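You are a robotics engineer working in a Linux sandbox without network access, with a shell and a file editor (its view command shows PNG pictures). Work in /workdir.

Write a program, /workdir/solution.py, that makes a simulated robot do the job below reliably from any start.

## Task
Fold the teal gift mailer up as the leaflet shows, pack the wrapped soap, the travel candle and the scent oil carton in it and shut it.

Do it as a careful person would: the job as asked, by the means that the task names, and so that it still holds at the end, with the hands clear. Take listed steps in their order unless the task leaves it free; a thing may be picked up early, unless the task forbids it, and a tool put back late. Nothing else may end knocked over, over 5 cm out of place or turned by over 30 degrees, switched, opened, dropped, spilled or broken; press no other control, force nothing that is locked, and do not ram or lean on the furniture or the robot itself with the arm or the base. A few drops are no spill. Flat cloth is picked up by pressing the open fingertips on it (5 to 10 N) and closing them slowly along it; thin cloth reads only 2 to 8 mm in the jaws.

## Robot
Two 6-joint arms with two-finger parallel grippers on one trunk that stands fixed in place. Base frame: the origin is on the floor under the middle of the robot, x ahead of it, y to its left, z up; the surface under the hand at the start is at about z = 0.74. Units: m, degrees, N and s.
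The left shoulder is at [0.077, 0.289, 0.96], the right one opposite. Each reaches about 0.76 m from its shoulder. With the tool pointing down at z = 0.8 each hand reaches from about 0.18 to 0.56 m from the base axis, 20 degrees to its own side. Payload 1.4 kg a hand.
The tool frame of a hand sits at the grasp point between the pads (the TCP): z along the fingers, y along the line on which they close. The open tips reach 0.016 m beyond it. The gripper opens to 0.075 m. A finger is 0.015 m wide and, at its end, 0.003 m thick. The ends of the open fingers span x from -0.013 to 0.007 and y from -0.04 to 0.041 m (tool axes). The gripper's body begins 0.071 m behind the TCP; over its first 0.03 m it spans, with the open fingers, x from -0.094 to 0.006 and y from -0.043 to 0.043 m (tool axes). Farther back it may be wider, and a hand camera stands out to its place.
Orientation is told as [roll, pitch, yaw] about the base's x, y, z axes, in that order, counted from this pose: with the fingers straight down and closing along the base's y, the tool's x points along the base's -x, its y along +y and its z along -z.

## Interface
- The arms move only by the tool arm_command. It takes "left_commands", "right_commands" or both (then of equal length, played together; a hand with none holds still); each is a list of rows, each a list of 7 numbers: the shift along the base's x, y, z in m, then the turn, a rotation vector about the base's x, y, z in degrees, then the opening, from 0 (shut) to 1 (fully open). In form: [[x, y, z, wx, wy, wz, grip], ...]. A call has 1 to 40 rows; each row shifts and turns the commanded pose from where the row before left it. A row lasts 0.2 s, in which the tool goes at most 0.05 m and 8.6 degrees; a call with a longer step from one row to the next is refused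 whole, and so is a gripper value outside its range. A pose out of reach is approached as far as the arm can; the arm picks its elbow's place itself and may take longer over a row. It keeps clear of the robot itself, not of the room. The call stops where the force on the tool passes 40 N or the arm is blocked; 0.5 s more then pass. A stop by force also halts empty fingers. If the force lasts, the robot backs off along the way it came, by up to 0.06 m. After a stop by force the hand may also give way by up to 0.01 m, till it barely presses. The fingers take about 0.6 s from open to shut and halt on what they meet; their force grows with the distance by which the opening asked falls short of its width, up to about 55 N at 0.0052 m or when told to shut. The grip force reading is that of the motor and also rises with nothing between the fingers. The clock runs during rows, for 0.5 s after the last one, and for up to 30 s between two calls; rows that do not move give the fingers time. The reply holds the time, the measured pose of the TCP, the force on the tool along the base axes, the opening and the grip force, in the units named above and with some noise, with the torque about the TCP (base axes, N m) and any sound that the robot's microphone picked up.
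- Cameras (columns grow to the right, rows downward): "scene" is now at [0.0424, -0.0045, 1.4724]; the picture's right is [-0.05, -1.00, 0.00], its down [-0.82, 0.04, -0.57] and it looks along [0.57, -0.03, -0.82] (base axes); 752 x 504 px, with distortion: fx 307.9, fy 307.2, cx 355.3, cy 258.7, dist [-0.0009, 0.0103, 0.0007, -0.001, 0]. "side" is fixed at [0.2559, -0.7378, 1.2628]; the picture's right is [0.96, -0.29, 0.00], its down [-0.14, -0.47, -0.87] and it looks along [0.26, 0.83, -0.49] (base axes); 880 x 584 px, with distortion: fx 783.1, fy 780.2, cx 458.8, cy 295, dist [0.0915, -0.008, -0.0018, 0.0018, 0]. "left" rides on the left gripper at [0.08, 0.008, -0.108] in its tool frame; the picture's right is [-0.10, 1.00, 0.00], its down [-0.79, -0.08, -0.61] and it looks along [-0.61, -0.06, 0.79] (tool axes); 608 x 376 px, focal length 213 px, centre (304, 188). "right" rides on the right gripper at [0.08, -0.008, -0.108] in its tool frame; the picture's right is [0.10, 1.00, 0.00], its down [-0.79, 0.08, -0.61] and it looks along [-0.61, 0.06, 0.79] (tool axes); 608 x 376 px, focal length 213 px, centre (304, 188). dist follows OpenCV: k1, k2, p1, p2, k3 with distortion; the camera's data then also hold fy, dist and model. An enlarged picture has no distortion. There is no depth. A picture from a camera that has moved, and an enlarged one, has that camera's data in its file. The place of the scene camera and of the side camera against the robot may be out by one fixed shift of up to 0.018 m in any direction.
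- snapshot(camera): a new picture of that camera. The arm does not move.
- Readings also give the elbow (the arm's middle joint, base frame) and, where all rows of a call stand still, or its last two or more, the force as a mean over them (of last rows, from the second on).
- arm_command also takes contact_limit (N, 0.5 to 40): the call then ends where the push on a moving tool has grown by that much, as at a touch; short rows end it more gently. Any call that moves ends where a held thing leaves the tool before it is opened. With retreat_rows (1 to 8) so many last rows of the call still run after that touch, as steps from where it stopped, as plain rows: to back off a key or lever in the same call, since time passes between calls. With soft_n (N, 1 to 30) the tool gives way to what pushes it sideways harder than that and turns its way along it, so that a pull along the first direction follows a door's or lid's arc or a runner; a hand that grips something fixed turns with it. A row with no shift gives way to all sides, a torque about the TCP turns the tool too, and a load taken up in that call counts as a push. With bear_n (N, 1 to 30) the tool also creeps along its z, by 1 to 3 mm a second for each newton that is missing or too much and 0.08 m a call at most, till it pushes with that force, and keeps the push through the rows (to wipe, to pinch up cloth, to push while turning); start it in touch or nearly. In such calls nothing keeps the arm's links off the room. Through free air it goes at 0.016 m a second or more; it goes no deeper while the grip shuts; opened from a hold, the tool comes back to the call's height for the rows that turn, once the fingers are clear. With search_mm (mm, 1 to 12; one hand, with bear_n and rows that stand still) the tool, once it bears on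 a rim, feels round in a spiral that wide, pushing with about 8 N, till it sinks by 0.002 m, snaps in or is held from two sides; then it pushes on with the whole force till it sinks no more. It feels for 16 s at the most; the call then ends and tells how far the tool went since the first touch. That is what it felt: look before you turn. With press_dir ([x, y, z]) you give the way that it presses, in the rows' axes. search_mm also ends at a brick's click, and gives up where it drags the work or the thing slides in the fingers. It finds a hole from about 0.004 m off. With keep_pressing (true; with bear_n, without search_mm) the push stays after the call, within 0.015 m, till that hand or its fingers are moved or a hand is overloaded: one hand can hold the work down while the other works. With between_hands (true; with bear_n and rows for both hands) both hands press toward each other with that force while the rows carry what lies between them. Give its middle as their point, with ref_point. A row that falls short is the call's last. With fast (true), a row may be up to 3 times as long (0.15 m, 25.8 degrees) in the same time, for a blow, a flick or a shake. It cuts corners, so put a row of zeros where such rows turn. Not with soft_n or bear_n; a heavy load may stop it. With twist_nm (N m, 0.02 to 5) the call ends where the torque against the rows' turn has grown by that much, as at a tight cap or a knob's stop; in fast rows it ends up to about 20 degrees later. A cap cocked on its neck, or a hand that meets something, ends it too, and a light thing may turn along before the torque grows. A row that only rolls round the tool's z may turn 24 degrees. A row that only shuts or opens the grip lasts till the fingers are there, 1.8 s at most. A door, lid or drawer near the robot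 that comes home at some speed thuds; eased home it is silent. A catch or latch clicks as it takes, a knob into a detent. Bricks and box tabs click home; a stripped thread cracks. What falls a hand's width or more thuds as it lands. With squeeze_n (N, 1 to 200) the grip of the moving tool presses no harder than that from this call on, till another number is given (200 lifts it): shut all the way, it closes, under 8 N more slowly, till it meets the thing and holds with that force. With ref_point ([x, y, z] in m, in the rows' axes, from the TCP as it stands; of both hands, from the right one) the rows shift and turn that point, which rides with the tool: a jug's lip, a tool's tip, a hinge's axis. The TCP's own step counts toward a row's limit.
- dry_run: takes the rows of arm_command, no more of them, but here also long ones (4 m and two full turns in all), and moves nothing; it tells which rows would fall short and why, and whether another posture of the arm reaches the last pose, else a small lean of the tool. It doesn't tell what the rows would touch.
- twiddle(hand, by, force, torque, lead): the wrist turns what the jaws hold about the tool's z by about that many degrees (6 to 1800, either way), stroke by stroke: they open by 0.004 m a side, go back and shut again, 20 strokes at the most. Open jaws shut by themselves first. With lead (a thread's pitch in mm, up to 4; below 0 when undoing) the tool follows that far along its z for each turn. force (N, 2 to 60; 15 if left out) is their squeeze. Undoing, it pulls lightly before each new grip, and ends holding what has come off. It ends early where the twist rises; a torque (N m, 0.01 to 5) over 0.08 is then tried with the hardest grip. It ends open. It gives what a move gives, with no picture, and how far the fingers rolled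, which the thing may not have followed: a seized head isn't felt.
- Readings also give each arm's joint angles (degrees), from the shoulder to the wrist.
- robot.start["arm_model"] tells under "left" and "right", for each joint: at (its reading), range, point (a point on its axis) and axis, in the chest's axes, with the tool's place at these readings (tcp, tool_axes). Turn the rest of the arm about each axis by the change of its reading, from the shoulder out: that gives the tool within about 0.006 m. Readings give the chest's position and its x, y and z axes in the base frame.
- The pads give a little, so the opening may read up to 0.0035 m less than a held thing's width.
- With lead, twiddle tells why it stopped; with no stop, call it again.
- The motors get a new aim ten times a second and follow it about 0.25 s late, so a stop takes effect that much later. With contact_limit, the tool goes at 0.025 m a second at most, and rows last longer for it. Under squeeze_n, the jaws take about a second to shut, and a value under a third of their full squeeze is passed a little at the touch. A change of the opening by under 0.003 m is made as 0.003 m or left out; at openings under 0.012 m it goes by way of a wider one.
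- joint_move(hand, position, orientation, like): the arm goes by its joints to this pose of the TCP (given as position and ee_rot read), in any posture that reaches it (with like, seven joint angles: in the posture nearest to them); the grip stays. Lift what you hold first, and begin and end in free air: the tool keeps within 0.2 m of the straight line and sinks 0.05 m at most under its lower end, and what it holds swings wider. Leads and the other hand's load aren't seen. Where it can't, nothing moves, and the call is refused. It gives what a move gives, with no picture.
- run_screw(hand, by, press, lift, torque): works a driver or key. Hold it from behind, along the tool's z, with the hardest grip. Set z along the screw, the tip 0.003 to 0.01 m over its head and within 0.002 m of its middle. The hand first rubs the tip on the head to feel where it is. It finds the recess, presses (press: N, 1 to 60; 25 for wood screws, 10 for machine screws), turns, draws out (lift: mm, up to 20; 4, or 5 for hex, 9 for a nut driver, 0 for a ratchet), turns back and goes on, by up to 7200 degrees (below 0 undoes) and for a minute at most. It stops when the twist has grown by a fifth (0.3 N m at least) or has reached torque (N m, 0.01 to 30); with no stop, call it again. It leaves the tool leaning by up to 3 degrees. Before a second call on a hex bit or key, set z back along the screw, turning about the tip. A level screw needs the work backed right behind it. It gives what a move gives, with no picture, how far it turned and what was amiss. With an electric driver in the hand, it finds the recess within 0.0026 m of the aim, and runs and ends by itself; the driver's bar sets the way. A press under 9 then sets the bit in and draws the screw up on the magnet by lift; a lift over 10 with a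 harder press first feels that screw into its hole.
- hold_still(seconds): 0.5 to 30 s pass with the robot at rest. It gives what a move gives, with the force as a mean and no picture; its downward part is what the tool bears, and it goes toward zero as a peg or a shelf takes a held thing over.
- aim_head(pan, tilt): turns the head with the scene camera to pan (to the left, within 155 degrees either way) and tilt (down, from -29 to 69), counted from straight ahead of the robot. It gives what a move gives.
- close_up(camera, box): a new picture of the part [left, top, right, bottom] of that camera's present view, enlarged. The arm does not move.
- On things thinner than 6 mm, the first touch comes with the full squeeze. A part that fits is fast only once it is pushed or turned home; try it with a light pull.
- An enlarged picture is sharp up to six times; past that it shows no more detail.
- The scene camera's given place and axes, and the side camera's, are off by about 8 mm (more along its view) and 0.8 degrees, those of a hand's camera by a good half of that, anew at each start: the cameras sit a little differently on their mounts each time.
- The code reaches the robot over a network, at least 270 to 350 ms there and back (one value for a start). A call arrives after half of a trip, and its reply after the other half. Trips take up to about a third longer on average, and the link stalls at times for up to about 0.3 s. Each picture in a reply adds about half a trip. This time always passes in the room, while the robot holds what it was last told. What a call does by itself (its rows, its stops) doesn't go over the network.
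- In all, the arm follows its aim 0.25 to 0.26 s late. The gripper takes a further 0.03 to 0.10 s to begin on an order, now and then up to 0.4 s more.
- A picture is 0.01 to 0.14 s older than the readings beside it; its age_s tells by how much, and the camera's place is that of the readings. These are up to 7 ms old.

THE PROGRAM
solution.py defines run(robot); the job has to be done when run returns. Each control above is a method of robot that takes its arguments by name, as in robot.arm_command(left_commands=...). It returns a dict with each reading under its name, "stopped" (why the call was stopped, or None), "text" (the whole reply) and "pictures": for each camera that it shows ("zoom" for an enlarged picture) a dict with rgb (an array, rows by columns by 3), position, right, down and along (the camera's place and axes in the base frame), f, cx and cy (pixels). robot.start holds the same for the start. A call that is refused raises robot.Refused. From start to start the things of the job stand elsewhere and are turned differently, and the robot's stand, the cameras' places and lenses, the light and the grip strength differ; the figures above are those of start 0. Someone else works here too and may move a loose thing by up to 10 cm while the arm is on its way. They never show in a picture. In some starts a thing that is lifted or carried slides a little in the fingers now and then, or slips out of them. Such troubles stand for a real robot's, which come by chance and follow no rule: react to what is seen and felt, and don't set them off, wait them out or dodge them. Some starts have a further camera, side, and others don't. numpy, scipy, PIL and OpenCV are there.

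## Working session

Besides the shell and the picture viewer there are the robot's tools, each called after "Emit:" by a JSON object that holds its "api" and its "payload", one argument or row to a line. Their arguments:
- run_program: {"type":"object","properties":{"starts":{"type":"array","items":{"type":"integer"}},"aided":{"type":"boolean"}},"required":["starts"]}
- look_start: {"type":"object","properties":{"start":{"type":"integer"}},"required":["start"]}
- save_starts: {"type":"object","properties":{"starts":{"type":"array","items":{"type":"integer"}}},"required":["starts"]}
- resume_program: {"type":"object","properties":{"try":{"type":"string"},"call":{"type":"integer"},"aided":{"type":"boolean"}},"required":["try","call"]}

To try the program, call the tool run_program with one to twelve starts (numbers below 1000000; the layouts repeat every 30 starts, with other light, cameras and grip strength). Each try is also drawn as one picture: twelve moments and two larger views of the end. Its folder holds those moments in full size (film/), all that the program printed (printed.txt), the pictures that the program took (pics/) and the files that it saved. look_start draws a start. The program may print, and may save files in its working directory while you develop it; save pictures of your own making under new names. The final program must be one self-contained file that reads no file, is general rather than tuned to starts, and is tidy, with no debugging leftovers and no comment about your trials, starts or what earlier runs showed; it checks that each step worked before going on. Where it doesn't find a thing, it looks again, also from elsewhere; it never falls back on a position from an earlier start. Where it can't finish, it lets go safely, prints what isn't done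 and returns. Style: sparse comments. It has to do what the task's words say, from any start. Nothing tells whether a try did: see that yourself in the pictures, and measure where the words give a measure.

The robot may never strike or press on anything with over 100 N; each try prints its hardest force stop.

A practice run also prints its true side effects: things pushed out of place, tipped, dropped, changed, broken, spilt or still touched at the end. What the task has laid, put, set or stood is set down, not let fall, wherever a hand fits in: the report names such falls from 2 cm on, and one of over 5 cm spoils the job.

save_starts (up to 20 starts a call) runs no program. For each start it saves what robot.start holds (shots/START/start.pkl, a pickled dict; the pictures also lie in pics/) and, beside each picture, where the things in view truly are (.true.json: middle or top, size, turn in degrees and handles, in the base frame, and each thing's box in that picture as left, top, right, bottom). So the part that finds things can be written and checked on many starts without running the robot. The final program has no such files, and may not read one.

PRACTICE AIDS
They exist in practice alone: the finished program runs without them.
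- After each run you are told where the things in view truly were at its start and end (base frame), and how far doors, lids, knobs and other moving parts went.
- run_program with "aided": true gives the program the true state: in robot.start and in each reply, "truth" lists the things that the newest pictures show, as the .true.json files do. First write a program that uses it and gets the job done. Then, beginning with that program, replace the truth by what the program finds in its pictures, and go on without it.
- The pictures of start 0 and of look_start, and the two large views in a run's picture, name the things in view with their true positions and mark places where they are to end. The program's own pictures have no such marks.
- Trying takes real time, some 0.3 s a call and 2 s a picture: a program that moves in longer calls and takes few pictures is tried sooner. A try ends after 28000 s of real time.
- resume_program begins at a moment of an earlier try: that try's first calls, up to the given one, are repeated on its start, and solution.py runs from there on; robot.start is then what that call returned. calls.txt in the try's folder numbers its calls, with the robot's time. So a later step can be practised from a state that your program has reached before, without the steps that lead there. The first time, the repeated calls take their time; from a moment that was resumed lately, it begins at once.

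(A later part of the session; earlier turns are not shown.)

Emit:
{"api": "run_program", "payload": {
  "starts": [336,346,356,335,340,352,331,348,344,333,337,359]
}}

```text
start 336: the program ran to its end; ended at 1252 s after 523 calls; force stops 0; side effects: none; picture: runs/130_start336/film.png
truly, at the start (base frame, m): teal gift mailer middle [0.384, 0.332, 0.741], turned -63.0 degrees; wrapped soap middle [0.345, -0.182, 0.759], turned -21.0 degrees; teal gift mailer inside top [0.387, 0.334, 0.743], turned -63.0 degrees; travel candle middle [0.384, -0.101, 0.761], turned -24.0 degrees; scent oil carton middle [0.412, -0.02, 0.761], turned -29.0 degrees; teal gift mailer front wall middle [0.311, 0.295, 0.741], turned to 0.0 degrees (shut 90.0, open 0.0); teal gift mailer right front ear middle [0.363, 0.194, 0.741], turned to -0.0 degrees (shut 90.0, open 0.0); teal gift mailer right outer wall middle [0.438, 0.224, 0.741], turned to -0.0 degrees (shut 90.0, open 0.0); teal gift mailer left front ear middle [0.261, 0.397, 0.741], turned to -0.0 degrees (shut 90.0, open 0.0); teal gift mailer back wall middle [0.456, 0.369, 0.741], turned to -0.0 degrees (shut 90.0, open 0.0); teal gift mailer left outer wall middle [0.329, 0.44, 0.741], turned to -0.0 degrees (shut 90.0, open 0.0); teal gift mailer right wall top middle [0.452, 0.196, 0.741], turned to 0.0 degrees (shut 90.0, open 0.0); teal gift mailer right back ear middle [0.506, 0.267, 0.741], turned to 0.0 degrees (shut 90.0, open 0.0); teal gift mailer left wall top middle [0.315, 0.467, 0.741], turned to 0.0 degrees (shut 90.0, open 0.0); gift goods board middle [0.381, -0.099, 0.744], turned -24.0 degrees; teal gift mailer left back ear middle [0.404, 0.469, 0.741], turned to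 0.0 degrees (shut 90.0, open 0.0)
truly, at the end (base frame, m): teal gift mailer middle [0.435, 0.188, 0.741], turned -79.0 degrees; wrapped soap middle [0.446, 0.145, 0.753], turned 15.0 degrees; teal gift mailer inside top [0.439, 0.189, 0.743], turned -79.0 degrees; travel candle middle [0.445, 0.202, 0.755], turned -42.0 degrees; scent oil carton middle [0.431, 0.242, 0.755], turned 14.0 degrees; teal gift mailer left wall top middle [0.419, 0.277, 0.796], turned to 91.4 degrees (shut 90.0, open 0.0); teal gift mailer left front ear middle [0.389, 0.271, 0.768], turned to 89.5 degrees (shut 90.0, open 0.0); teal gift mailer left outer wall middle [0.418, 0.28, 0.769], turned to 89.5 degrees (shut 90.0, open 0.0); teal gift mailer left inner wall middle [0.42, 0.273, 0.769], turned to 87.9 degrees (shut 90.0, open 0.0); teal gift mailer left lid wing middle [0.421, 0.268, 0.774], turned to 92.8 degrees (shut 90.0, open 0.0); teal gift mailer left back ear middle [0.448, 0.282, 0.767], turned to 89.5 degrees (shut 90.0, open 0.0); teal gift mailer front wall middle [0.382, 0.178, 0.769], turned to 89.1 degrees (shut 90.0, open 0.0); teal gift mailer tuck flap middle [0.385, 0.179, 0.768], turned to 88.4 degrees (shut 90.0, open 0.0); teal gift mailer lid middle [0.436, 0.188, 0.794], turned to 91.2 degrees (shut 90.0, open 0.0); teal gift mailer back wall middle [0.488, 0.198, 0.769], turned to 91.3 degrees (shut 90.0, open 0.0); gift goods board middle [0.381, -0.099, 0.744], turned -24.0 degrees
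truly, parts that move: teal gift mailer front wall turns from 90 (shut) to 0 (open) degrees: 0 at the start, 0 to 154.6 on the way, 89.1 at the end; teal gift mailer right front ear turns from 90 (shut) to 0 (open) degrees: -0 at the start, -55.8 to 169.2 on the way, 89.5 at the end; teal gift mailer right outer wall turns from 90 (shut) to 0 (open) degrees: -0 at the start, -0.2 to 90.8 on the way, 89.5 at the end; teal gift mailer left front ear turns from 90 (shut) to 0 (open) degrees: -0 at the start, -55.8 to 152.7 on the way, 89.5 at the end; teal gift mailer back wall turns from 90 (shut) to 0 (open) degrees: -0 at the start, -0 to 148.7 on the way, 91.3 at the end; teal gift mailer left outer wall turns from 90 (shut) to 0 (open) degrees: -0 at the start, -0.1 to 90.5 on the way, 89.5 at the end; teal gift mailer right wall top turns from 90 (shut) to 0 (open) degrees: 0 at the start, 0 to 98.2 on the way, 93.6 at the end; teal gift mailer right back ear turns from 90 (shut) to 0 (open) degrees: 0 at the start, -26.2 to 166 on the way, 89.5 at the end
The mailer is folded, packed and shut.

start 346: the program ran to its end; ended at 1199 s after 509 calls; force stops 0; side effects: none; picture: runs/130_start346/film.png
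truly, at the start (base frame, m): teal gift mailer middle [0.33, 0.225, 0.741], turned -98.0 degrees; wrapped soap middle [0.274, -0.272, 0.759], turned -13.0 degrees; teal gift mailer inside top [0.334, 0.224, 0.743], turned -98.0 degrees; travel candle middle [0.303, -0.187, 0.761], turned -16.0 degrees; scent oil carton middle [0.32, -0.103, 0.761], turned -21.0 degrees; gift goods board middle [0.299, -0.186, 0.744], turned -16.0 degrees; teal gift mailer right inner wall middle [0.303, 0.044, 0.741], turned to 0.0 degrees (shut 90.0, open 0.0); teal gift mailer right outer wall middle [0.312, 0.105, 0.741], turned to -0.0 degrees (shut 90.0, open 0.0); teal gift mailer right wall top middle [0.308, 0.074, 0.741], turned to 0.0 degrees (shut 90.0, open 0.0); teal gift mailer right front ear middle [0.234, 0.124, 0.741], turned to -0.0 degrees (shut 90.0, open 0.0); teal gift mailer right back ear middle [0.393, 0.101, 0.741], turned to 0.0 degrees (shut 90.0, open 0.0); teal gift mailer front wall middle [0.25, 0.236, 0.741], turned to 0.0 degrees (shut 90.0, open 0.0); teal gift mailer back wall middle [0.411, 0.213, 0.741], turned to -0.0 degrees (shut 90.0, open 0.0); teal gift mailer right lid wing middle [0.476, 0.1, 0.741], turned to 0.0 degrees (shut 90.0, open 0.0); teal gift mailer lid middle [0.49, 0.201, 0.741], turned to -0.0 degrees (shut 90.0, open 0.0); teal gift mailer left outer wall middle [0.348, 0.344, 0.741], turned to -0.0 degrees (shut 90.0, open 0.0)
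truly, at the end (base frame, m): teal gift mailer middle [0.424, 0.076, 0.741], turned -91.0 degrees; wrapped soap middle [0.419, 0.031, 0.753], turned -1.0 degrees; teal gift mailer inside top [0.428, 0.076, 0.743], turned -91.0 degrees; travel candle middle [0.439, 0.088, 0.755], turned -71.0 degrees; scent oil carton middle [0.425, 0.13, 0.755], turned 2.0 degrees; gift goods board middle [0.296, -0.187, 0.744], turned -15.0 degrees; teal gift mailer left front ear middle [0.395, 0.167, 0.768], turned to 89.5 degrees (shut 90.0, open 0.0); teal gift mailer left wall top middle [0.426, 0.167, 0.797], turned to 88.5 degrees (shut 90.0, open 0.0); teal gift mailer left outer wall middle [0.426, 0.17, 0.769], turned to 89.5 degrees (shut 90.0, open 0.0); teal gift mailer left inner wall middle [0.426, 0.163, 0.77], turned to 90.8 degrees (shut 90.0, open 0.0); teal gift mailer left lid wing middle [0.426, 0.158, 0.774], turned to 90.5 degrees (shut 90.0, open 0.0); teal gift mailer left back ear middle [0.456, 0.166, 0.767], turned to 89.5 degrees (shut 90.0, open 0.0); teal gift mailer front wall middle [0.37, 0.077, 0.769], turned to 89.2 degrees (shut 90.0, open 0.0); teal gift mailer tuck flap middle [0.373, 0.077, 0.768], turned to 88.3 degrees (shut 90.0, open 0.0); teal gift mailer lid middle [0.425, 0.076, 0.794], turned to 91.2 degrees (shut 90.0, open 0.0)
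truly, parts that move: teal gift mailer right inner wall turns from 90 (shut) to 0 (open) degrees: 0 at the start, -0.1 to 111 on the way, 87.4 at the end; teal gift mailer right outer wall turns from 90 (shut) to 0 (open) degrees: -0 at the start, -0.1 to 91 on the way, 89.5 at the end; teal gift mailer right wall top turns from 90 (shut) to 0 (open) degrees: 0 at the start, 0 to 94.2 on the way, 91.9 at the end; teal gift mailer right front ear turns from 90 (shut) to 0 (open) degrees: -0 at the start, -34.8 to 172 on the way, 89.5 at the end; teal gift mailer right back ear turns from 90 (shut) to 0 (open) degrees: 0 at the start, -27.3 to 161.4 on the way, 89.5 at the end; teal gift mailer front wall turns from 90 (shut) to 0 (open) degrees: 0 at the start, 0 to 149.2 on the way, 89.2 at the end; teal gift mailer back wall turns from 90 (shut) to 0 (open) degrees: -0 at the start, -0 to 148.9 on the way, 91.3 at the end; teal gift mailer right lid wing turns from 90 (shut) to 0 (open) degrees: 0 at the start, 0 to 172 on the way, 92.9 at the end
The mailer is folded, packed and shut.

start 356: the program ran to its end; ended at 1196 s after 525 calls; force stops 0; side effects: none; picture: runs/130_start356/film.png
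truly, at the start (base frame, m): teal gift mailer middle [0.334, 0.128, 0.741], turned -126.0 degrees; wrapped soap middle [0.279, -0.395, 0.759], turned 5.0 degrees; teal gift mailer inside top [0.337, 0.126, 0.743], turned -126.0 degrees; travel candle middle [0.28, -0.305, 0.761], turned 2.0 degrees; scent oil carton middle [0.27, -0.22, 0.761], turned -3.0 degrees; teal gift mailer right outer wall middle [0.263, 0.03, 0.741], turned to -0.0 degrees (shut 90.0, open 0.0); teal gift mailer right wall top middle [0.245, 0.005, 0.741], turned to 0.0 degrees (shut 90.0, open 0.0); teal gift mailer right inner wall middle [0.227, -0.019, 0.741], turned to 0.0 degrees (shut 90.0, open 0.0); teal gift mailer right back ear middle [0.332, -0.011, 0.741], turned to 0.0 degrees (shut 90.0, open 0.0); gift goods board middle [0.276, -0.305, 0.744], turned 2.0 degrees; teal gift mailer right front ear middle [0.202, 0.083, 0.741], turned to -0.0 degrees (shut 90.0, open 0.0); teal gift mailer right lid wing middle [0.406, -0.049, 0.741], turned to 0.0 degrees (shut 90.0, open 0.0); teal gift mailer back wall middle [0.4, 0.081, 0.741], turned to -0.0 degrees (shut 90.0, open 0.0); teal gift mailer front wall middle [0.268, 0.176, 0.741], turned to 0.0 degrees (shut 90.0, open 0.0); teal gift mailer lid middle [0.465, 0.034, 0.741], turned to -0.0 degrees (shut 90.0, open 0.0); teal gift mailer left back ear middle [0.465, 0.173, 0.741], turned to 0.0 degrees (shut 90.0, open 0.0)
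truly, at the end (base frame, m): teal gift mailer middle [0.413, 0.048, 0.741], turned -88.0 degrees; wrapped soap middle [0.421, 0.005, 0.753], turned 2.0 degrees; teal gift mailer inside top [0.417, 0.048, 0.743], turned -88.0 degrees; travel candle middle [0.427, 0.061, 0.755], turned -54.0 degrees; scent oil carton middle [0.409, 0.105, 0.755], turned 4.0 degrees; gift goods board middle [0.276, -0.305, 0.744], turned 2.0 degrees; teal gift mailer left front ear middle [0.38, 0.137, 0.768], turned to 89.5 degrees (shut 90.0, open 0.0); teal gift mailer left wall top middle [0.411, 0.138, 0.796], turned to 92.3 degrees (shut 90.0, open 0.0); teal gift mailer left outer wall middle [0.411, 0.141, 0.769], turned to 89.5 degrees (shut 90.0, open 0.0); teal gift mailer left inner wall middle [0.411, 0.134, 0.769], turned to 86.9 degrees (shut 90.0, open 0.0); teal gift mailer left lid wing middle [0.411, 0.128, 0.774], turned to 94.2 degrees (shut 90.0, open 0.0); teal gift mailer left back ear middle [0.44, 0.138, 0.767], turned to 89.5 degrees (shut 90.0, open 0.0); teal gift mailer right front ear middle [0.385, -0.043, 0.768], turned to 89.5 degrees (shut 90.0, open 0.0); teal gift mailer right wall top middle [0.416, -0.043, 0.796], turned to 93.5 degrees (shut 90.0, open 0.0); teal gift mailer right outer wall middle [0.416, -0.046, 0.769], turned to 89.5 degrees (shut 90.0, open 0.0); teal gift mailer right inner wall middle [0.416, -0.039, 0.769], turned to 85.7 degrees (shut 90.0, open 0.0)
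truly, parts that move: teal gift mailer right outer wall turns from 90 (shut) to 0 (open) degrees: -0 at the start, -0.1 to 90.9 on the way, 89.5 at the end; teal gift mailer right wall top turns from 90 (shut) to 0 (open) degrees: 0 at the start, 0 to 94.9 on the way, 93.5 at the end; teal gift mailer right inner wall turns from 90 (shut) to 0 (open) degrees: 0 at the start, 0 to 110.8 on the way, 85.7 at the end; teal gift mailer right back ear turns from 90 (shut) to 0 (open) degrees: 0 at the start, -24.8 to 166.5 on the way, 89.5 at the end; teal gift mailer right front ear turns from 90 (shut) to 0 (open) degrees: -0 at the start, -33.4 to 168.5 on the way, 89.5 at the end; teal gift mailer right lid wing turns from 90 (shut) to 0 (open) degrees: 0 at the start, 0 to 172 on the way, 91.7 at the end; teal gift mailer back wall turns from 90 (shut) to 0 (open) degrees: -0 at the start, -0.1 to 148.1 on the way, 91.3 at the end; teal gift mailer front wall turns from 90 (shut) to 0 (open) degrees: 0 at the start, 0 to 148.9 on the way, 89.1 at the end
The mailer is folded, packed and shut.

start 335: the program ran to its end; ended at 1169 s after 512 calls; force stops 0; side effects: none; picture: runs/130_start335/film.png
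truly, at the start (base frame, m): teal gift mailer middle [0.387, 0.163, 0.741], turned -53.0 degrees; wrapped soap middle [0.411, -0.265, 0.759], turned -11.0 degrees; teal gift mailer inside top [0.39, 0.166, 0.743], turned -53.0 degrees; travel candle middle [0.437, -0.179, 0.761], turned -14.0 degrees; scent oil carton middle [0.451, -0.095, 0.761], turned -19.0 degrees; gift goods board middle [0.433, -0.178, 0.744], turned -14.0 degrees; teal gift mailer front wall middle [0.322, 0.115, 0.741], turned to 0.0 degrees (shut 90.0, open 0.0); teal gift mailer right front ear middle [0.391, 0.024, 0.741], turned to -0.0 degrees (shut 90.0, open 0.0); teal gift mailer left front ear middle [0.255, 0.206, 0.741], turned to -0.0 degrees (shut 90.0, open 0.0); teal gift mailer right outer wall middle [0.46, 0.066, 0.741], turned to -0.0 degrees (shut 90.0, open 0.0); teal gift mailer left outer wall middle [0.315, 0.26, 0.741], turned to -0.0 degrees (shut 90.0, open 0.0); teal gift mailer right wall top middle [0.478, 0.042, 0.741], turned to 0.0 degrees (shut 90.0, open 0.0); teal gift mailer back wall middle [0.453, 0.212, 0.741], turned to -0.0 degrees (shut 90.0, open 0.0); teal gift mailer left wall top middle [0.296, 0.285, 0.741], turned to 0.0 degrees (shut 90.0, open 0.0); teal gift mailer right inner wall middle [0.496, 0.018, 0.741], turned to 0.0 degrees (shut 90.0, open 0.0); teal gift mailer right back ear middle [0.519, 0.121, 0.741], turned to 0.0 degrees (shut 90.0, open 0.0)
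truly, at the end (base frame, m): teal gift mailer middle [0.419, 0.098, 0.741], turned -86.0 degrees; wrapped soap middle [0.422, 0.058, 0.753], turned 4.0 degrees; teal gift mailer inside top [0.423, 0.098, 0.743], turned -86.0 degrees; travel candle middle [0.433, 0.113, 0.755], turned -26.0 degrees; scent oil carton middle [0.416, 0.155, 0.755], turned 4.0 degrees; gift goods board middle [0.433, -0.178, 0.744], turned -14.0 degrees; teal gift mailer left wall top middle [0.413, 0.188, 0.796], turned to 92.5 degrees (shut 90.0, open 0.0); teal gift mailer left front ear middle [0.383, 0.186, 0.768], turned to 89.5 degrees (shut 90.0, open 0.0); teal gift mailer left outer wall middle [0.413, 0.191, 0.769], turned to 89.5 degrees (shut 90.0, open 0.0); teal gift mailer left inner wall middle [0.414, 0.184, 0.769], turned to 86.8 degrees (shut 90.0, open 0.0); teal gift mailer left lid wing middle [0.414, 0.178, 0.774], turned to 94.0 degrees (shut 90.0, open 0.0); teal gift mailer left back ear middle [0.443, 0.19, 0.767], turned to 89.5 degrees (shut 90.0, open 0.0); teal gift mailer front wall middle [0.365, 0.094, 0.769], turned to 89.2 degrees (shut 90.0, open 0.0); teal gift mailer tuck flap middle [0.368, 0.095, 0.768], turned to 88.3 degrees (shut 90.0, open 0.0); teal gift mailer lid middle [0.42, 0.098, 0.794], turned to 91.2 degrees (shut 90.0, open 0.0)
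truly, parts that move: teal gift mailer front wall turns from 90 (shut) to 0 (open) degrees: 0 at the start, 0 to 148.1 on the way, 89.2 at the end; teal gift mailer right front ear turns from 90 (shut) to 0 (open) degrees: -0 at the start, -30.5 to 167.1 on the way, 89.5 at the end; teal gift mailer left front ear turns from 90 (shut) to 0 (open) degrees: -0 at the start, -30.5 to 154.1 on the way, 89.5 at the end; teal gift mailer right outer wall turns from 90 (shut) to 0 (open) degrees: -0 at the start, -0.1 to 91.6 on the way, 89.5 at the end; teal gift mailer left outer wall turns from 90 (shut) to 0 (open) degrees: -0 at the start, -0.2 to 90.5 on the way, 89.5 at the end; teal gift mailer right wall top turns from 90 (shut) to 0 (open) degrees: 0 at the start, 0 to 90.4 on the way, 89.2 at the end; teal gift mailer back wall turns from 90 (shut) to 0 (open) degrees: -0 at the start, -0 to 148 on the way, 91.3 at the end; teal gift mailer left wall top turns from 90 (shut) to 0 (open) degrees: 0 at the start, -0.1 to 98.2 on the way, 92.5 at the end
The mailer is folded, packed and shut.

start 340: the program ran to its end; ended at 1189 s after 517 calls; force stops 1, the hardest at 40 N; side effects: none; picture: runs/130_start340/film.png
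truly, at the start (base frame, m): teal gift mailer middle [0.322, 0.096, 0.741], turned -50.0 degrees; wrapped soap middle [0.399, -0.338, 0.759], turned 22.0 degrees; teal gift mailer inside top [0.325, 0.099, 0.743], turned -50.0 degrees; travel candle middle [0.373, -0.252, 0.761], turned 19.0 degrees; scent oil carton middle [0.339, -0.174, 0.761], turned 14.0 degrees; teal gift mailer front wall middle [0.26, 0.044, 0.741], turned to 0.0 degrees (shut 90.0, open 0.0); teal gift mailer back wall middle [0.385, 0.148, 0.741], turned to -0.0 degrees (shut 90.0, open 0.0); teal gift mailer right outer wall middle [0.4, 0.003, 0.741], turned to -0.0 degrees (shut 90.0, open 0.0); teal gift mailer left outer wall middle [0.245, 0.189, 0.741], turned to -0.0 degrees (shut 90.0, open 0.0); teal gift mailer right front ear middle [0.333, -0.042, 0.741], turned to -0.0 degrees (shut 90.0, open 0.0); teal gift mailer left front ear middle [0.188, 0.132, 0.741], turned to -0.0 degrees (shut 90.0, open 0.0); teal gift mailer right back ear middle [0.457, 0.06, 0.741], turned to 0.0 degrees (shut 90.0, open 0.0); teal gift mailer left back ear middle [0.312, 0.235, 0.741], turned to 0.0 degrees (shut 90.0, open 0.0); teal gift mailer right wall top middle [0.419, -0.021, 0.741], turned to 0.0 degrees (shut 90.0, open 0.0); teal gift mailer left wall top middle [0.225, 0.213, 0.741], turned to -0.0 degrees (shut 90.0, open 0.0); gift goods board middle [0.37, -0.253, 0.744], turned 19.0 degrees
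truly, at the end (base frame, m): teal gift mailer middle [0.421, 0.099, 0.741], turned -90.0 degrees; wrapped soap middle [0.418, 0.058, 0.753], turned 1.0 degrees; teal gift mailer inside top [0.425, 0.099, 0.743], turned -90.0 degrees; travel candle middle [0.437, 0.112, 0.755], turned 11.0 degrees; scent oil carton middle [0.422, 0.155, 0.755], turned 2.0 degrees; gift goods board middle [0.37, -0.253, 0.744], turned 19.0 degrees; teal gift mailer left front ear middle [0.391, 0.189, 0.768], turned to 89.5 degrees (shut 90.0, open 0.0); teal gift mailer left wall top middle [0.422, 0.189, 0.796], turned to 91.5 degrees (shut 90.0, open 0.0); teal gift mailer left outer wall middle [0.422, 0.193, 0.769], turned to 89.5 degrees (shut 90.0, open 0.0); teal gift mailer left inner wall middle [0.422, 0.185, 0.769], turned to 87.8 degrees (shut 90.0, open 0.0); teal gift mailer left lid wing middle [0.422, 0.179, 0.774], turned to 95.8 degrees (shut 90.0, open 0.0); teal gift mailer left back ear middle [0.452, 0.189, 0.767], turned to 89.5 degrees (shut 90.0, open 0.0); teal gift mailer front wall middle [0.367, 0.099, 0.769], turned to 89.1 degrees (shut 90.0, open 0.0); teal gift mailer tuck flap middle [0.37, 0.099, 0.768], turned to 88.4 degrees (shut 90.0, open 0.0); teal gift mailer lid middle [0.421, 0.099, 0.794], turned to 91.2 degrees (shut 90.0, open 0.0)
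truly, parts that move: teal gift mailer front wall turns from 90 (shut) to 0 (open) degrees: 0 at the start, 0 to 149.4 on the way, 89.1 at the end; teal gift mailer back wall turns from 90 (shut) to 0 (open) degrees: -0 at the start, -0 to 148.4 on the way, 91.4 at the end; teal gift mailer right outer wall turns from 90 (shut) to 0 (open) degrees: -0 at the start, -0.1 to 90.5 on the way, 89.5 at the end; teal gift mailer left outer wall turns from 90 (shut) to 0 (open) degrees: -0 at the start, -0.1 to 90.5 on the way, 89.5 at the end; teal gift mailer right front ear turns from 90 (shut) to 0 (open) degrees: -0 at the start, -35.4 to 170.1 on the way, 89.5 at the end; teal gift mailer left front ear turns from 90 (shut) to 0 (open) degrees: -0 at the start, -35.4 to 151.6 on the way, 89.5 at the end; teal gift mailer right back ear turns from 90 (shut) to 0 (open) degrees: 0 at the start, -25.4 to 164.1 on the way, 89.5 at the end; teal gift mailer left back ear turns from 90 (shut) to 0 (open) degrees: 0 at the start, -25.4 to 172 on the way, 89.5 at the end
The mailer is folded, packed and shut.

start 352: the program ran to its end; ended at 1106 s after 487 calls; force stops 0; side effects: none; picture: runs/130_start352/film.png
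truly, at the start (base frame, m): teal gift mailer middle [0.344, 0.07, 0.741], turned -110.0 degrees; wrapped soap middle [0.383, -0.232, 0.759], turned -131.0 degrees; teal gift mailer inside top [0.348, 0.068, 0.743], turned -110.0 degrees; travel candle middle [0.445, -0.297, 0.761], turned -134.0 degrees; scent oil carton middle [0.511, -0.351, 0.761], turned -139.0 degrees; teal gift mailer front wall middle [0.268, 0.097, 0.741], turned to 0.0 degrees (shut 90.0, open 0.0); teal gift mailer right front ear middle [0.23, -0.01, 0.741], turned to -0.0 degrees (shut 90.0, open 0.0); teal gift mailer right outer wall middle [0.303, -0.044, 0.741], turned to -0.0 degrees (shut 90.0, open 0.0); teal gift mailer right wall top middle [0.293, -0.073, 0.741], turned to 0.0 degrees (shut 90.0, open 0.0); gift goods board middle [0.448, -0.294, 0.744], turned -134.0 degrees; teal gift mailer right inner wall middle [0.282, -0.102, 0.741], turned to 0.0 degrees (shut 90.0, open 0.0); teal gift mailer back wall middle [0.421, 0.042, 0.741], turned to -0.0 degrees (shut 90.0, open 0.0); teal gift mailer right back ear middle [0.381, -0.064, 0.741], turned to 0.0 degrees (shut 90.0, open 0.0); teal gift mailer left front ear middle [0.307, 0.204, 0.741], turned to -0.0 degrees (shut 90.0, open 0.0); teal gift mailer left outer wall middle [0.385, 0.183, 0.741], turned to -0.0 degrees (shut 90.0, open 0.0); teal gift mailer left wall top middle [0.396, 0.212, 0.741], turned to 0.0 degrees (shut 90.0, open 0.0)
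truly, at the end (base frame, m): teal gift mailer middle [0.425, 0.104, 0.741], turned -87.0 degrees; wrapped soap middle [0.427, 0.059, 0.753], turned -176.0 degrees; teal gift mailer inside top [0.429, 0.104, 0.743], turned -87.0 degrees; travel candle middle [0.444, 0.116, 0.755], turned -135.0 degrees; scent oil carton middle [0.425, 0.157, 0.755], turned -175.0 degrees; gift goods board middle [0.448, -0.294, 0.744], turned -134.0 degrees; teal gift mailer left front ear middle [0.39, 0.193, 0.768], turned to 89.5 degrees (shut 90.0, open 0.0); teal gift mailer left wall top middle [0.421, 0.194, 0.796], turned to 93.3 degrees (shut 90.0, open 0.0); teal gift mailer left outer wall middle [0.421, 0.197, 0.769], turned to 89.5 degrees (shut 90.0, open 0.0); teal gift mailer left inner wall middle [0.421, 0.19, 0.769], turned to 85.9 degrees (shut 90.0, open 0.0); teal gift mailer left lid wing middle [0.422, 0.186, 0.774], turned to 90.8 degrees (shut 90.0, open 0.0); teal gift mailer left back ear middle [0.451, 0.195, 0.767], turned to 89.5 degrees (shut 90.0, open 0.0); teal gift mailer front wall middle [0.371, 0.102, 0.769], turned to 89.3 degrees (shut 90.0, open 0.0); teal gift mailer tuck flap middle [0.374, 0.102, 0.768], turned to 88.0 degrees (shut 90.0, open 0.0); teal gift mailer lid middle [0.426, 0.104, 0.794], turned to 91.5 degrees (shut 90.0, open 0.0); teal gift mailer back wall middle [0.478, 0.106, 0.769], turned to 91.0 degrees (shut 90.0, open 0.0)
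truly, parts that move: teal gift mailer front wall turns from 90 (shut) to 0 (open) degrees: 0 at the start, 0 to 150.2 on the way, 89.3 at the end; teal gift mailer right front ear turns from 90 (shut) to 0 (open) degrees: -0 at the start, -37.6 to 168 on the way, 89.5 at the end; teal gift mailer right outer wall turns from 90 (shut) to 0 (open) degrees: -0 at the start, -0.1 to 91 on the way, 89.5 at the end; teal gift mailer right wall top turns from 90 (shut) to 0 (open) degrees: 0 at the start, 0 to 95 on the way, 93.7 at the end; teal gift mailer right inner wall turns from 90 (shut) to 0 (open) degrees: 0 at the start, -0.1 to 110.8 on the way, 85.5 at the end; teal gift mailer back wall turns from 90 (shut) to 0 (open) degrees: -0 at the start, -0 to 148.8 on the way, 91 at the end; teal gift mailer right back ear turns from 90 (shut) to 0 (open) degrees: 0 at the start, -26.7 to 164.7 on the way, 89.5 at the end; teal gift mailer left front ear turns from 90 (shut) to 0 (open) degrees: -0 at the start, -37.6 to 153 on the way, 89.5 at the end
The mailer is folded, packed and shut.

start 331: the program ran to its end; ended at 1044 s after 462 calls; force stops 0; side effects: none; picture: runs/130_start331/film.png
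truly, at the start (base frame, m): teal gift mailer middle [0.485, 0.069, 0.741], turned -86.0 degrees; wrapped soap middle [0.397, -0.226, 0.759], turned -85.0 degrees; teal gift mailer inside top [0.489, 0.069, 0.743], turned -86.0 degrees; travel candle middle [0.487, -0.227, 0.761], turned -88.0 degrees; scent oil carton middle [0.572, -0.217, 0.761], turned -93.0 degrees; teal gift mailer front wall middle [0.404, 0.062, 0.741], turned to 0.0 degrees (shut 90.0, open 0.0); teal gift mailer left front ear middle [0.396, 0.176, 0.741], turned to -0.0 degrees (shut 90.0, open 0.0); teal gift mailer left outer wall middle [0.475, 0.189, 0.741], turned to -0.0 degrees (shut 90.0, open 0.0); teal gift mailer right front ear middle [0.414, -0.051, 0.741], turned to -0.0 degrees (shut 90.0, open 0.0); teal gift mailer left wall top middle [0.473, 0.22, 0.741], turned to 0.0 degrees (shut 90.0, open 0.0); teal gift mailer left inner wall middle [0.471, 0.25, 0.741], turned to 0.0 degrees (shut 90.0, open 0.0); teal gift mailer right outer wall middle [0.494, -0.052, 0.741], turned to -0.0 degrees (shut 90.0, open 0.0); teal gift mailer back wall middle [0.566, 0.075, 0.741], turned to -0.0 degrees (shut 90.0, open 0.0); teal gift mailer left back ear middle [0.556, 0.188, 0.741], turned to 0.0 degrees (shut 90.0, open 0.0); teal gift mailer right wall top middle [0.496, -0.083, 0.741], turned to 0.0 degrees (shut 90.0, open 0.0); teal gift mailer right inner wall middle [0.499, -0.113, 0.741], turned to 0.0 degrees (shut 90.0, open 0.0)
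truly, at the end (base frame, m): teal gift mailer middle [0.412, 0.085, 0.741], turned -85.0 degrees; wrapped soap middle [0.418, 0.04, 0.753], turned 6.0 degrees; teal gift mailer inside top [0.416, 0.085, 0.743], turned -85.0 degrees; travel candle middle [0.426, 0.099, 0.755], turned -96.0 degrees; scent oil carton middle [0.407, 0.139, 0.755], turned -173.0 degrees; teal gift mailer left front ear middle [0.374, 0.172, 0.768], turned to 89.5 degrees (shut 90.0, open 0.0); teal gift mailer left wall top middle [0.404, 0.175, 0.796], turned to 93.1 degrees (shut 90.0, open 0.0); teal gift mailer left outer wall middle [0.404, 0.178, 0.769], turned to 89.5 degrees (shut 90.0, open 0.0); teal gift mailer left inner wall middle [0.405, 0.171, 0.769], turned to 86.2 degrees (shut 90.0, open 0.0); teal gift mailer left lid wing middle [0.406, 0.167, 0.774], turned to 90.8 degrees (shut 90.0, open 0.0); teal gift mailer left back ear middle [0.434, 0.177, 0.767], turned to 89.5 degrees (shut 90.0, open 0.0); gift goods board middle [0.487, -0.223, 0.744], turned -88.0 degrees; teal gift mailer front wall middle [0.357, 0.081, 0.769], turned to 89.3 degrees (shut 90.0, open 0.0); teal gift mailer tuck flap middle [0.36, 0.081, 0.768], turned to 88.0 degrees (shut 90.0, open 0.0); teal gift mailer lid middle [0.412, 0.085, 0.794], turned to 91.5 degrees (shut 90.0, open 0.0)
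truly, parts that move: teal gift mailer front wall turns from 90 (shut) to 0 (open) degrees: 0 at the start, 0 to 149.3 on the way, 89.3 at the end; teal gift mailer left front ear turns from 90 (shut) to 0 (open) degrees: -0 at the start, -35.4 to 151.7 on the way, 89.5 at the end; teal gift mailer left outer wall turns from 90 (shut) to 0 (open) degrees: -0 at the start, -0.1 to 90.5 on the way, 89.5 at the end; teal gift mailer right front ear turns from 90 (shut) to 0 (open) degrees: -0 at the start, -35.4 to 166.4 on the way, 89.5 at the end; teal gift mailer left wall top turns from 90 (shut) to 0 (open) degrees: 0 at the start, -0.2 to 98.3 on the way, 93.1 at the end; teal gift mailer left inner wall turns from 90 (shut) to 0 (open) degrees: 0 at the start, 0 to 100.5 on the way, 86.2 at the end; teal gift mailer right outer wall turns from 90 (shut) to 0 (open) degrees: -0 at the start, -0.1 to 90.5 on the way, 89.5 at the end; teal gift mailer back wall turns from 90 (shut) to 0 (open) degrees: -0 at the start, -0.1 to 150.1 on the way, 91.1 at the end
The mailer is folded, packed and shut.

start 348: the program ran to its end; ended at 1101 s after 480 calls; force stops 0; side effects: none; picture: runs/130_start348/film.png
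truly, at the start (base frame, m): teal gift mailer middle [0.465, 0.105, 0.741], turned -91.0 degrees; wrapped soap middle [0.487, -0.183, 0.759], turned -82.0 degrees; teal gift mailer inside top [0.469, 0.105, 0.743], turned -91.0 degrees; travel candle middle [0.577, -0.18, 0.761], turned -85.0 degrees; scent oil carton middle [0.661, -0.167, 0.761], turned -90.0 degrees; teal gift mailer front wall middle [0.384, 0.106, 0.741], turned to 0.0 degrees (shut 90.0, open 0.0); teal gift mailer left front ear middle [0.386, 0.219, 0.741], turned to -0.0 degrees (shut 90.0, open 0.0); teal gift mailer right front ear middle [0.383, -0.008, 0.741], turned to -0.0 degrees (shut 90.0, open 0.0); teal gift mailer left outer wall middle [0.466, 0.226, 0.741], turned to -0.0 degrees (shut 90.0, open 0.0); teal gift mailer left wall top middle [0.467, 0.257, 0.741], turned to 0.0 degrees (shut 90.0, open 0.0); teal gift mailer right outer wall middle [0.463, -0.016, 0.741], turned to -0.0 degrees (shut 90.0, open 0.0); teal gift mailer left inner wall middle [0.467, 0.287, 0.741], turned to 0.0 degrees (shut 90.0, open 0.0); teal gift mailer right wall top middle [0.463, -0.047, 0.741], turned to 0.0 degrees (shut 90.0, open 0.0); teal gift mailer back wall middle [0.546, 0.104, 0.741], turned to -0.0 degrees (shut 90.0, open 0.0); teal gift mailer left back ear middle [0.547, 0.217, 0.741], turned to 0.0 degrees (shut 90.0, open 0.0); teal gift mailer right inner wall middle [0.462, -0.077, 0.741], turned to 0.0 degrees (shut 90.0, open 0.0)
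truly, at the end (base frame, m): teal gift mailer middle [0.425, 0.108, 0.741], turned -87.0 degrees; wrapped soap middle [0.426, 0.066, 0.753], turned -176.0 degrees; teal gift mailer inside top [0.429, 0.109, 0.743], turned -87.0 degrees; travel candle middle [0.442, 0.122, 0.755], turned -95.0 degrees; scent oil carton middle [0.422, 0.164, 0.755], turned -175.0 degrees; teal gift mailer left front ear middle [0.389, 0.197, 0.768], turned to 89.5 degrees (shut 90.0, open 0.0); teal gift mailer left wall top middle [0.42, 0.198, 0.796], turned to 92.0 degrees (shut 90.0, open 0.0); teal gift mailer left outer wall middle [0.419, 0.202, 0.769], turned to 89.5 degrees (shut 90.0, open 0.0); teal gift mailer left inner wall middle [0.42, 0.195, 0.769], turned to 87.2 degrees (shut 90.0, open 0.0); teal gift mailer left lid wing middle [0.421, 0.19, 0.774], turned to 90.8 degrees (shut 90.0, open 0.0); teal gift mailer left back ear middle [0.449, 0.2, 0.767], turned to 89.5 degrees (shut 90.0, open 0.0); teal gift mailer front wall middle [0.371, 0.105, 0.769], turned to 89.1 degrees (shut 90.0, open 0.0); teal gift mailer tuck flap middle [0.374, 0.105, 0.768], turned to 88.3 degrees (shut 90.0, open 0.0); teal gift mailer lid middle [0.425, 0.108, 0.794], turned to 91.2 degrees (shut 90.0, open 0.0)
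truly, parts that move: teal gift mailer front wall turns from 90 (shut) to 0 (open) degrees: 0 at the start, 0 to 149.3 on the way, 89.1 at the end; teal gift mailer left front ear turns from 90 (shut) to 0 (open) degrees: -0 at the start, -34.8 to 151 on the way, 89.5 at the end; teal gift mailer right front ear turns from 90 (shut) to 0 (open) degrees: -0 at the start, -34.8 to 169 on the way, 89.5 at the end; teal gift mailer left outer wall turns from 90 (shut) to 0 (open) degrees: -0 at the start, -0.1 to 90.5 on the way, 89.5 at the end; teal gift mailer left wall top turns from 90 (shut) to 0 (open) degrees: 0 at the start, 0 to 98.2 on the way, 92 at the end; teal gift mailer right outer wall turns from 90 (shut) to 0 (open) degrees: -0 at the start, -0.1 to 90.6 on the way, 89.5 at the end; teal gift mailer left inner wall turns from 90 (shut) to 0 (open) degrees: 0 at the start, 0 to 99.9 on the way, 87.2 at the end; teal gift mailer right wall top turns from 90 (shut) to 0 (open) degrees: 0 at the start, -0.2 to 95 on the way, 93.6 at the end
The mailer is folded, packed and shut.

start 344: the program ran to its end; ended at 1159 s after 494 calls; force stops 0; side effects: none; picture: runs/130_start344/film.png
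truly, at the start (base frame, m): teal gift mailer middle [0.284, 0.31, 0.741], turned -82.0 degrees; wrapped soap middle [0.442, -0.076, 0.759], turned 136.0 degrees; teal gift mailer inside top [0.287, 0.31, 0.743], turned -82.0 degrees; travel candle middle [0.374, -0.135, 0.761], turned 133.0 degrees; scent oil carton middle [0.317, -0.198, 0.761], turned 128.0 degrees; teal gift mailer right outer wall middle [0.3, 0.19, 0.741], turned to -0.0 degrees (shut 90.0, open 0.0); teal gift mailer right back ear middle [0.379, 0.208, 0.741], turned to 0.0 degrees (shut 90.0, open 0.0); teal gift mailer right wall top middle [0.304, 0.159, 0.741], turned to 0.0 degrees (shut 90.0, open 0.0); teal gift mailer back wall middle [0.364, 0.321, 0.741], turned to -0.0 degrees (shut 90.0, open 0.0); teal gift mailer right front ear middle [0.22, 0.186, 0.741], turned to -0.0 degrees (shut 90.0, open 0.0); teal gift mailer right inner wall middle [0.309, 0.129, 0.741], turned to 0.0 degrees (shut 90.0, open 0.0); teal gift mailer front wall middle [0.203, 0.298, 0.741], turned to 0.0 degrees (shut 90.0, open 0.0); teal gift mailer right lid wing middle [0.458, 0.231, 0.741], turned to 0.0 degrees (shut 90.0, open 0.0); teal gift mailer lid middle [0.443, 0.332, 0.741], turned to -0.0 degrees (shut 90.0, open 0.0); teal gift mailer left outer wall middle [0.267, 0.43, 0.741], turned to -0.0 degrees (shut 90.0, open 0.0); teal gift mailer left back ear middle [0.347, 0.433, 0.741], turned to 0.0 degrees (shut 90.0, open 0.0)
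truly, at the end (base frame, m): teal gift mailer middle [0.418, 0.124, 0.741], turned -90.0 degrees; wrapped soap middle [0.42, 0.078, 0.753], turned 180.0 degrees; teal gift mailer inside top [0.422, 0.124, 0.743], turned -90.0 degrees; travel candle middle [0.434, 0.135, 0.755], turned 105.0 degrees; scent oil carton middle [0.42, 0.177, 0.755], turned -179.0 degrees; teal gift mailer left front ear middle [0.388, 0.215, 0.768], turned to 89.5 degrees (shut 90.0, open 0.0); teal gift mailer left wall top middle [0.419, 0.215, 0.796], turned to 93.2 degrees (shut 90.0, open 0.0); teal gift mailer left outer wall middle [0.419, 0.218, 0.769], turned to 89.5 degrees (shut 90.0, open 0.0); teal gift mailer left inner wall middle [0.419, 0.211, 0.769], turned to 86.0 degrees (shut 90.0, open 0.0); teal gift mailer left lid wing middle [0.419, 0.206, 0.774], turned to 90.0 degrees (shut 90.0, open 0.0); teal gift mailer left back ear middle [0.448, 0.214, 0.767], turned to 89.5 degrees (shut 90.0, open 0.0); gift goods board middle [0.377, -0.138, 0.744], turned 133.0 degrees; teal gift mailer front wall middle [0.364, 0.125, 0.769], turned to 89.2 degrees (shut 90.0, open 0.0); teal gift mailer tuck flap middle [0.367, 0.125, 0.768], turned to 88.3 degrees (shut 90.0, open 0.0); teal gift mailer lid middle [0.419, 0.124, 0.794], turned to 91.3 degrees (shut 90.0, open 0.0); teal gift mailer back wall middle [0.472, 0.124, 0.769], turned to 91.3 degrees (shut 90.0, open 0.0)
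truly, parts that move: teal gift mailer right outer wall turns from 90 (shut) to 0 (open) degrees: -0 at the start, -0.1 to 90.5 on the way, 89.5 at the end; teal gift mailer right back ear turns from 90 (shut) to 0 (open) degrees: 0 at the start, -25.1 to 163.4 on the way, 89.5 at the end; teal gift mailer right wall top turns from 90 (shut) to 0 (open) degrees: 0 at the start, -0.5 to 94.6 on the way, 90.7 at the end; teal gift mailer back wall turns from 90 (shut) to 0 (open) degrees: -0 at the start, -0.1 to 148.3 on the way, 91.3 at the end; teal gift mailer right front ear turns from 90 (shut) to 0 (open) degrees: -0 at the start, -33.3 to 163.2 on the way, 89.5 at the end; teal gift mailer right inner wall turns from 90 (shut) to 0 (open) degrees: 0 at the start, 0 to 110.4 on the way, 88.6 at the end; teal gift mailer front wall turns from 90 (shut) to 0 (open) degrees: 0 at the start, 0 to 149.1 on the way, 89.2 at the end; teal gift mailer right lid wing turns from 90 (shut) to 0 (open) degrees: 0 at the start, 0 to 172 on the way, 90.4 at the end
The mailer is folded, packed and shut.

start 333: the program ran to its end; ended at 1102 s after 494 calls; force stops 0; side effects: none; picture: runs/130_start333/film.png
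truly, at the start (base frame, m): teal gift mailer middle [0.424, 0.196, 0.741], turned -98.0 degrees; wrapped soap middle [0.323, -0.21, 0.759], turned -77.0 degrees; teal gift mailer inside top [0.428, 0.195, 0.743], turned -98.0 degrees; travel candle middle [0.413, -0.198, 0.761], turned -80.0 degrees; scent oil carton middle [0.495, -0.176, 0.761], turned -85.0 degrees; gift goods board middle [0.412, -0.194, 0.744], turned -80.0 degrees; teal gift mailer right front ear middle [0.33, 0.094, 0.741], turned to -0.0 degrees (shut 90.0, open 0.0); teal gift mailer front wall middle [0.344, 0.207, 0.741], turned to 0.0 degrees (shut 90.0, open 0.0); teal gift mailer right inner wall middle [0.4, 0.015, 0.741], turned to 0.0 degrees (shut 90.0, open 0.0); teal gift mailer right outer wall middle [0.408, 0.076, 0.741], turned to -0.0 degrees (shut 90.0, open 0.0); teal gift mailer right wall top middle [0.404, 0.045, 0.741], turned to 0.0 degrees (shut 90.0, open 0.0); teal gift mailer left front ear middle [0.36, 0.319, 0.741], turned to -0.0 degrees (shut 90.0, open 0.0); teal gift mailer right back ear middle [0.489, 0.073, 0.741], turned to 0.0 degrees (shut 90.0, open 0.0); teal gift mailer back wall middle [0.505, 0.185, 0.741], turned to -0.0 degrees (shut 90.0, open 0.0); teal gift mailer left outer wall middle [0.44, 0.316, 0.741], turned to -0.0 degrees (shut 90.0, open 0.0); teal gift mailer left wall top middle [0.444, 0.346, 0.741], turned to 0.0 degrees (shut 90.0, open 0.0)
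truly, at the end (base frame, m): teal gift mailer middle [0.405, 0.04, 0.741], turned -91.0 degrees; wrapped soap middle [0.404, -0.003, 0.753], turned 180.0 degrees; teal gift mailer inside top [0.409, 0.04, 0.743], turned -91.0 degrees; travel candle middle [0.421, 0.051, 0.755], turned -96.0 degrees; scent oil carton middle [0.407, 0.096, 0.755], turned -179.0 degrees; gift goods board middle [0.412, -0.194, 0.744], turned -80.0 degrees; teal gift mailer left front ear middle [0.375, 0.131, 0.768], turned to 89.5 degrees (shut 90.0, open 0.0); teal gift mailer left wall top middle [0.406, 0.13, 0.797], turned to 89.9 degrees (shut 90.0, open 0.0); teal gift mailer left outer wall middle [0.406, 0.134, 0.769], turned to 89.5 degrees (shut 90.0, open 0.0); teal gift mailer left inner wall middle [0.406, 0.127, 0.77], turned to 89.3 degrees (shut 90.0, open 0.0); teal gift mailer left lid wing middle [0.406, 0.122, 0.774], turned to 90.5 degrees (shut 90.0, open 0.0); teal gift mailer left back ear middle [0.436, 0.13, 0.767], turned to 89.5 degrees (shut 90.0, open 0.0); teal gift mailer right front ear middle [0.373, -0.05, 0.768], turned to 89.5 degrees (shut 90.0, open 0.0); teal gift mailer right wall top middle [0.404, -0.05, 0.796], turned to 94.9 degrees (shut 90.0, open 0.0); teal gift mailer right outer wall middle [0.404, -0.053, 0.769], turned to 89.6 degrees (shut 90.0, open 0.0); teal gift mailer right inner wall middle [0.404, -0.047, 0.769], turned to 85.4 degrees (shut 90.0, open 0.0)
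truly, parts that move: teal gift mailer right front ear turns from 90 (shut) to 0 (open) degrees: -0 at the start, -33.9 to 164 on the way, 89.5 at the end; teal gift mailer front wall turns from 90 (shut) to 0 (open) degrees: 0 at the start, 0 to 149.2 on the way, 89.1 at the end; teal gift mailer right inner wall turns from 90 (shut) to 0 (open) degrees: 0 at the start, 0 to 110 on the way, 85.4 at the end; teal gift mailer right outer wall turns from 90 (shut) to 0 (open) degrees: -0 at the start, -0.1 to 90.5 on the way, 89.6 at the end; teal gift mailer right wall top turns from 90 (shut) to 0 (open) degrees: 0 at the start, -0.1 to 95 on the way, 94.9 at the end; teal gift mailer left front ear turns from 90 (shut) to 0 (open) degrees: -0 at the start, -33.9 to 152.2 on the way, 89.5 at the end; teal gift mailer right back ear turns from 90 (shut) to 0 (open) degrees: 0 at the start, -31.9 to 165.8 on the way, 89.5 at the end; teal gift mailer back wall turns from 90 (shut) to 0 (open) degrees: -0 at the start, -0.1 to 150.2 on the way, 91.3 at the end
The mailer is folded, packed and shut.

start 337: the program ran to its end; ended at 1106 s after 474 calls; force stops 0; side effects: none; picture: runs/130_start337/film.png
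truly, at the start (base frame, m): teal gift mailer middle [0.413, 0.17, 0.741], turned -123.0 degrees; wrapped soap middle [0.554, -0.14, 0.759], turned 137.0 degrees; teal gift mailer inside top [0.417, 0.168, 0.743], turned -123.0 degrees; travel candle middle [0.486, -0.199, 0.761], turned 134.0 degrees; scent oil carton middle [0.43, -0.263, 0.761], turned 129.0 degrees; teal gift mailer right front ear middle [0.284, 0.118, 0.741], turned to -0.0 degrees (shut 90.0, open 0.0); teal gift mailer right outer wall middle [0.348, 0.068, 0.741], turned to -0.0 degrees (shut 90.0, open 0.0); teal gift mailer right wall top middle [0.331, 0.042, 0.741], turned to 0.0 degrees (shut 90.0, open 0.0); teal gift mailer right inner wall middle [0.315, 0.017, 0.741], turned to 0.0 degrees (shut 90.0, open 0.0); teal gift mailer front wall middle [0.345, 0.214, 0.741], turned to 0.0 degrees (shut 90.0, open 0.0); gift goods board middle [0.489, -0.202, 0.744], turned 134.0 degrees; teal gift mailer right back ear middle [0.419, 0.031, 0.741], turned to 0.0 degrees (shut 90.0, open 0.0); teal gift mailer back wall middle [0.482, 0.125, 0.741], turned to -0.0 degrees (shut 90.0, open 0.0); teal gift mailer right lid wing middle [0.494, -0.004, 0.741], turned to 0.0 degrees (shut 90.0, open 0.0); teal gift mailer left front ear middle [0.407, 0.309, 0.741], turned to -0.0 degrees (shut 90.0, open 0.0); teal gift mailer left outer wall middle [0.479, 0.271, 0.741], turned to -0.0 degrees (shut 90.0, open 0.0)
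truly, at the end (base frame, m): teal gift mailer middle [0.406, 0.088, 0.741], turned -88.0 degrees; wrapped soap middle [0.413, 0.041, 0.753], turned -178.0 degrees; teal gift mailer inside top [0.41, 0.088, 0.743], turned -88.0 degrees; travel candle middle [0.422, 0.099, 0.755], turned 126.0 degrees; scent oil carton middle [0.409, 0.14, 0.755], turned -175.0 degrees; teal gift mailer left front ear middle [0.373, 0.177, 0.768], turned to 89.5 degrees (shut 90.0, open 0.0); teal gift mailer left wall top middle [0.404, 0.178, 0.796], turned to 90.8 degrees (shut 90.0, open 0.0); teal gift mailer left outer wall middle [0.404, 0.181, 0.769], turned to 89.5 degrees (shut 90.0, open 0.0); teal gift mailer left inner wall middle [0.404, 0.174, 0.769], turned to 88.5 degrees (shut 90.0, open 0.0); teal gift mailer left lid wing middle [0.404, 0.169, 0.774], turned to 90.7 degrees (shut 90.0, open 0.0); teal gift mailer left back ear middle [0.434, 0.178, 0.767], turned to 89.5 degrees (shut 90.0, open 0.0); gift goods board middle [0.489, -0.202, 0.744], turned 134.0 degrees; teal gift mailer front wall middle [0.352, 0.086, 0.769], turned to 89.1 degrees (shut 90.0, open 0.0); teal gift mailer tuck flap middle [0.355, 0.086, 0.768], turned to 88.3 degrees (shut 90.0, open 0.0); teal gift mailer lid middle [0.407, 0.088, 0.794], turned to 91.2 degrees (shut 90.0, open 0.0)
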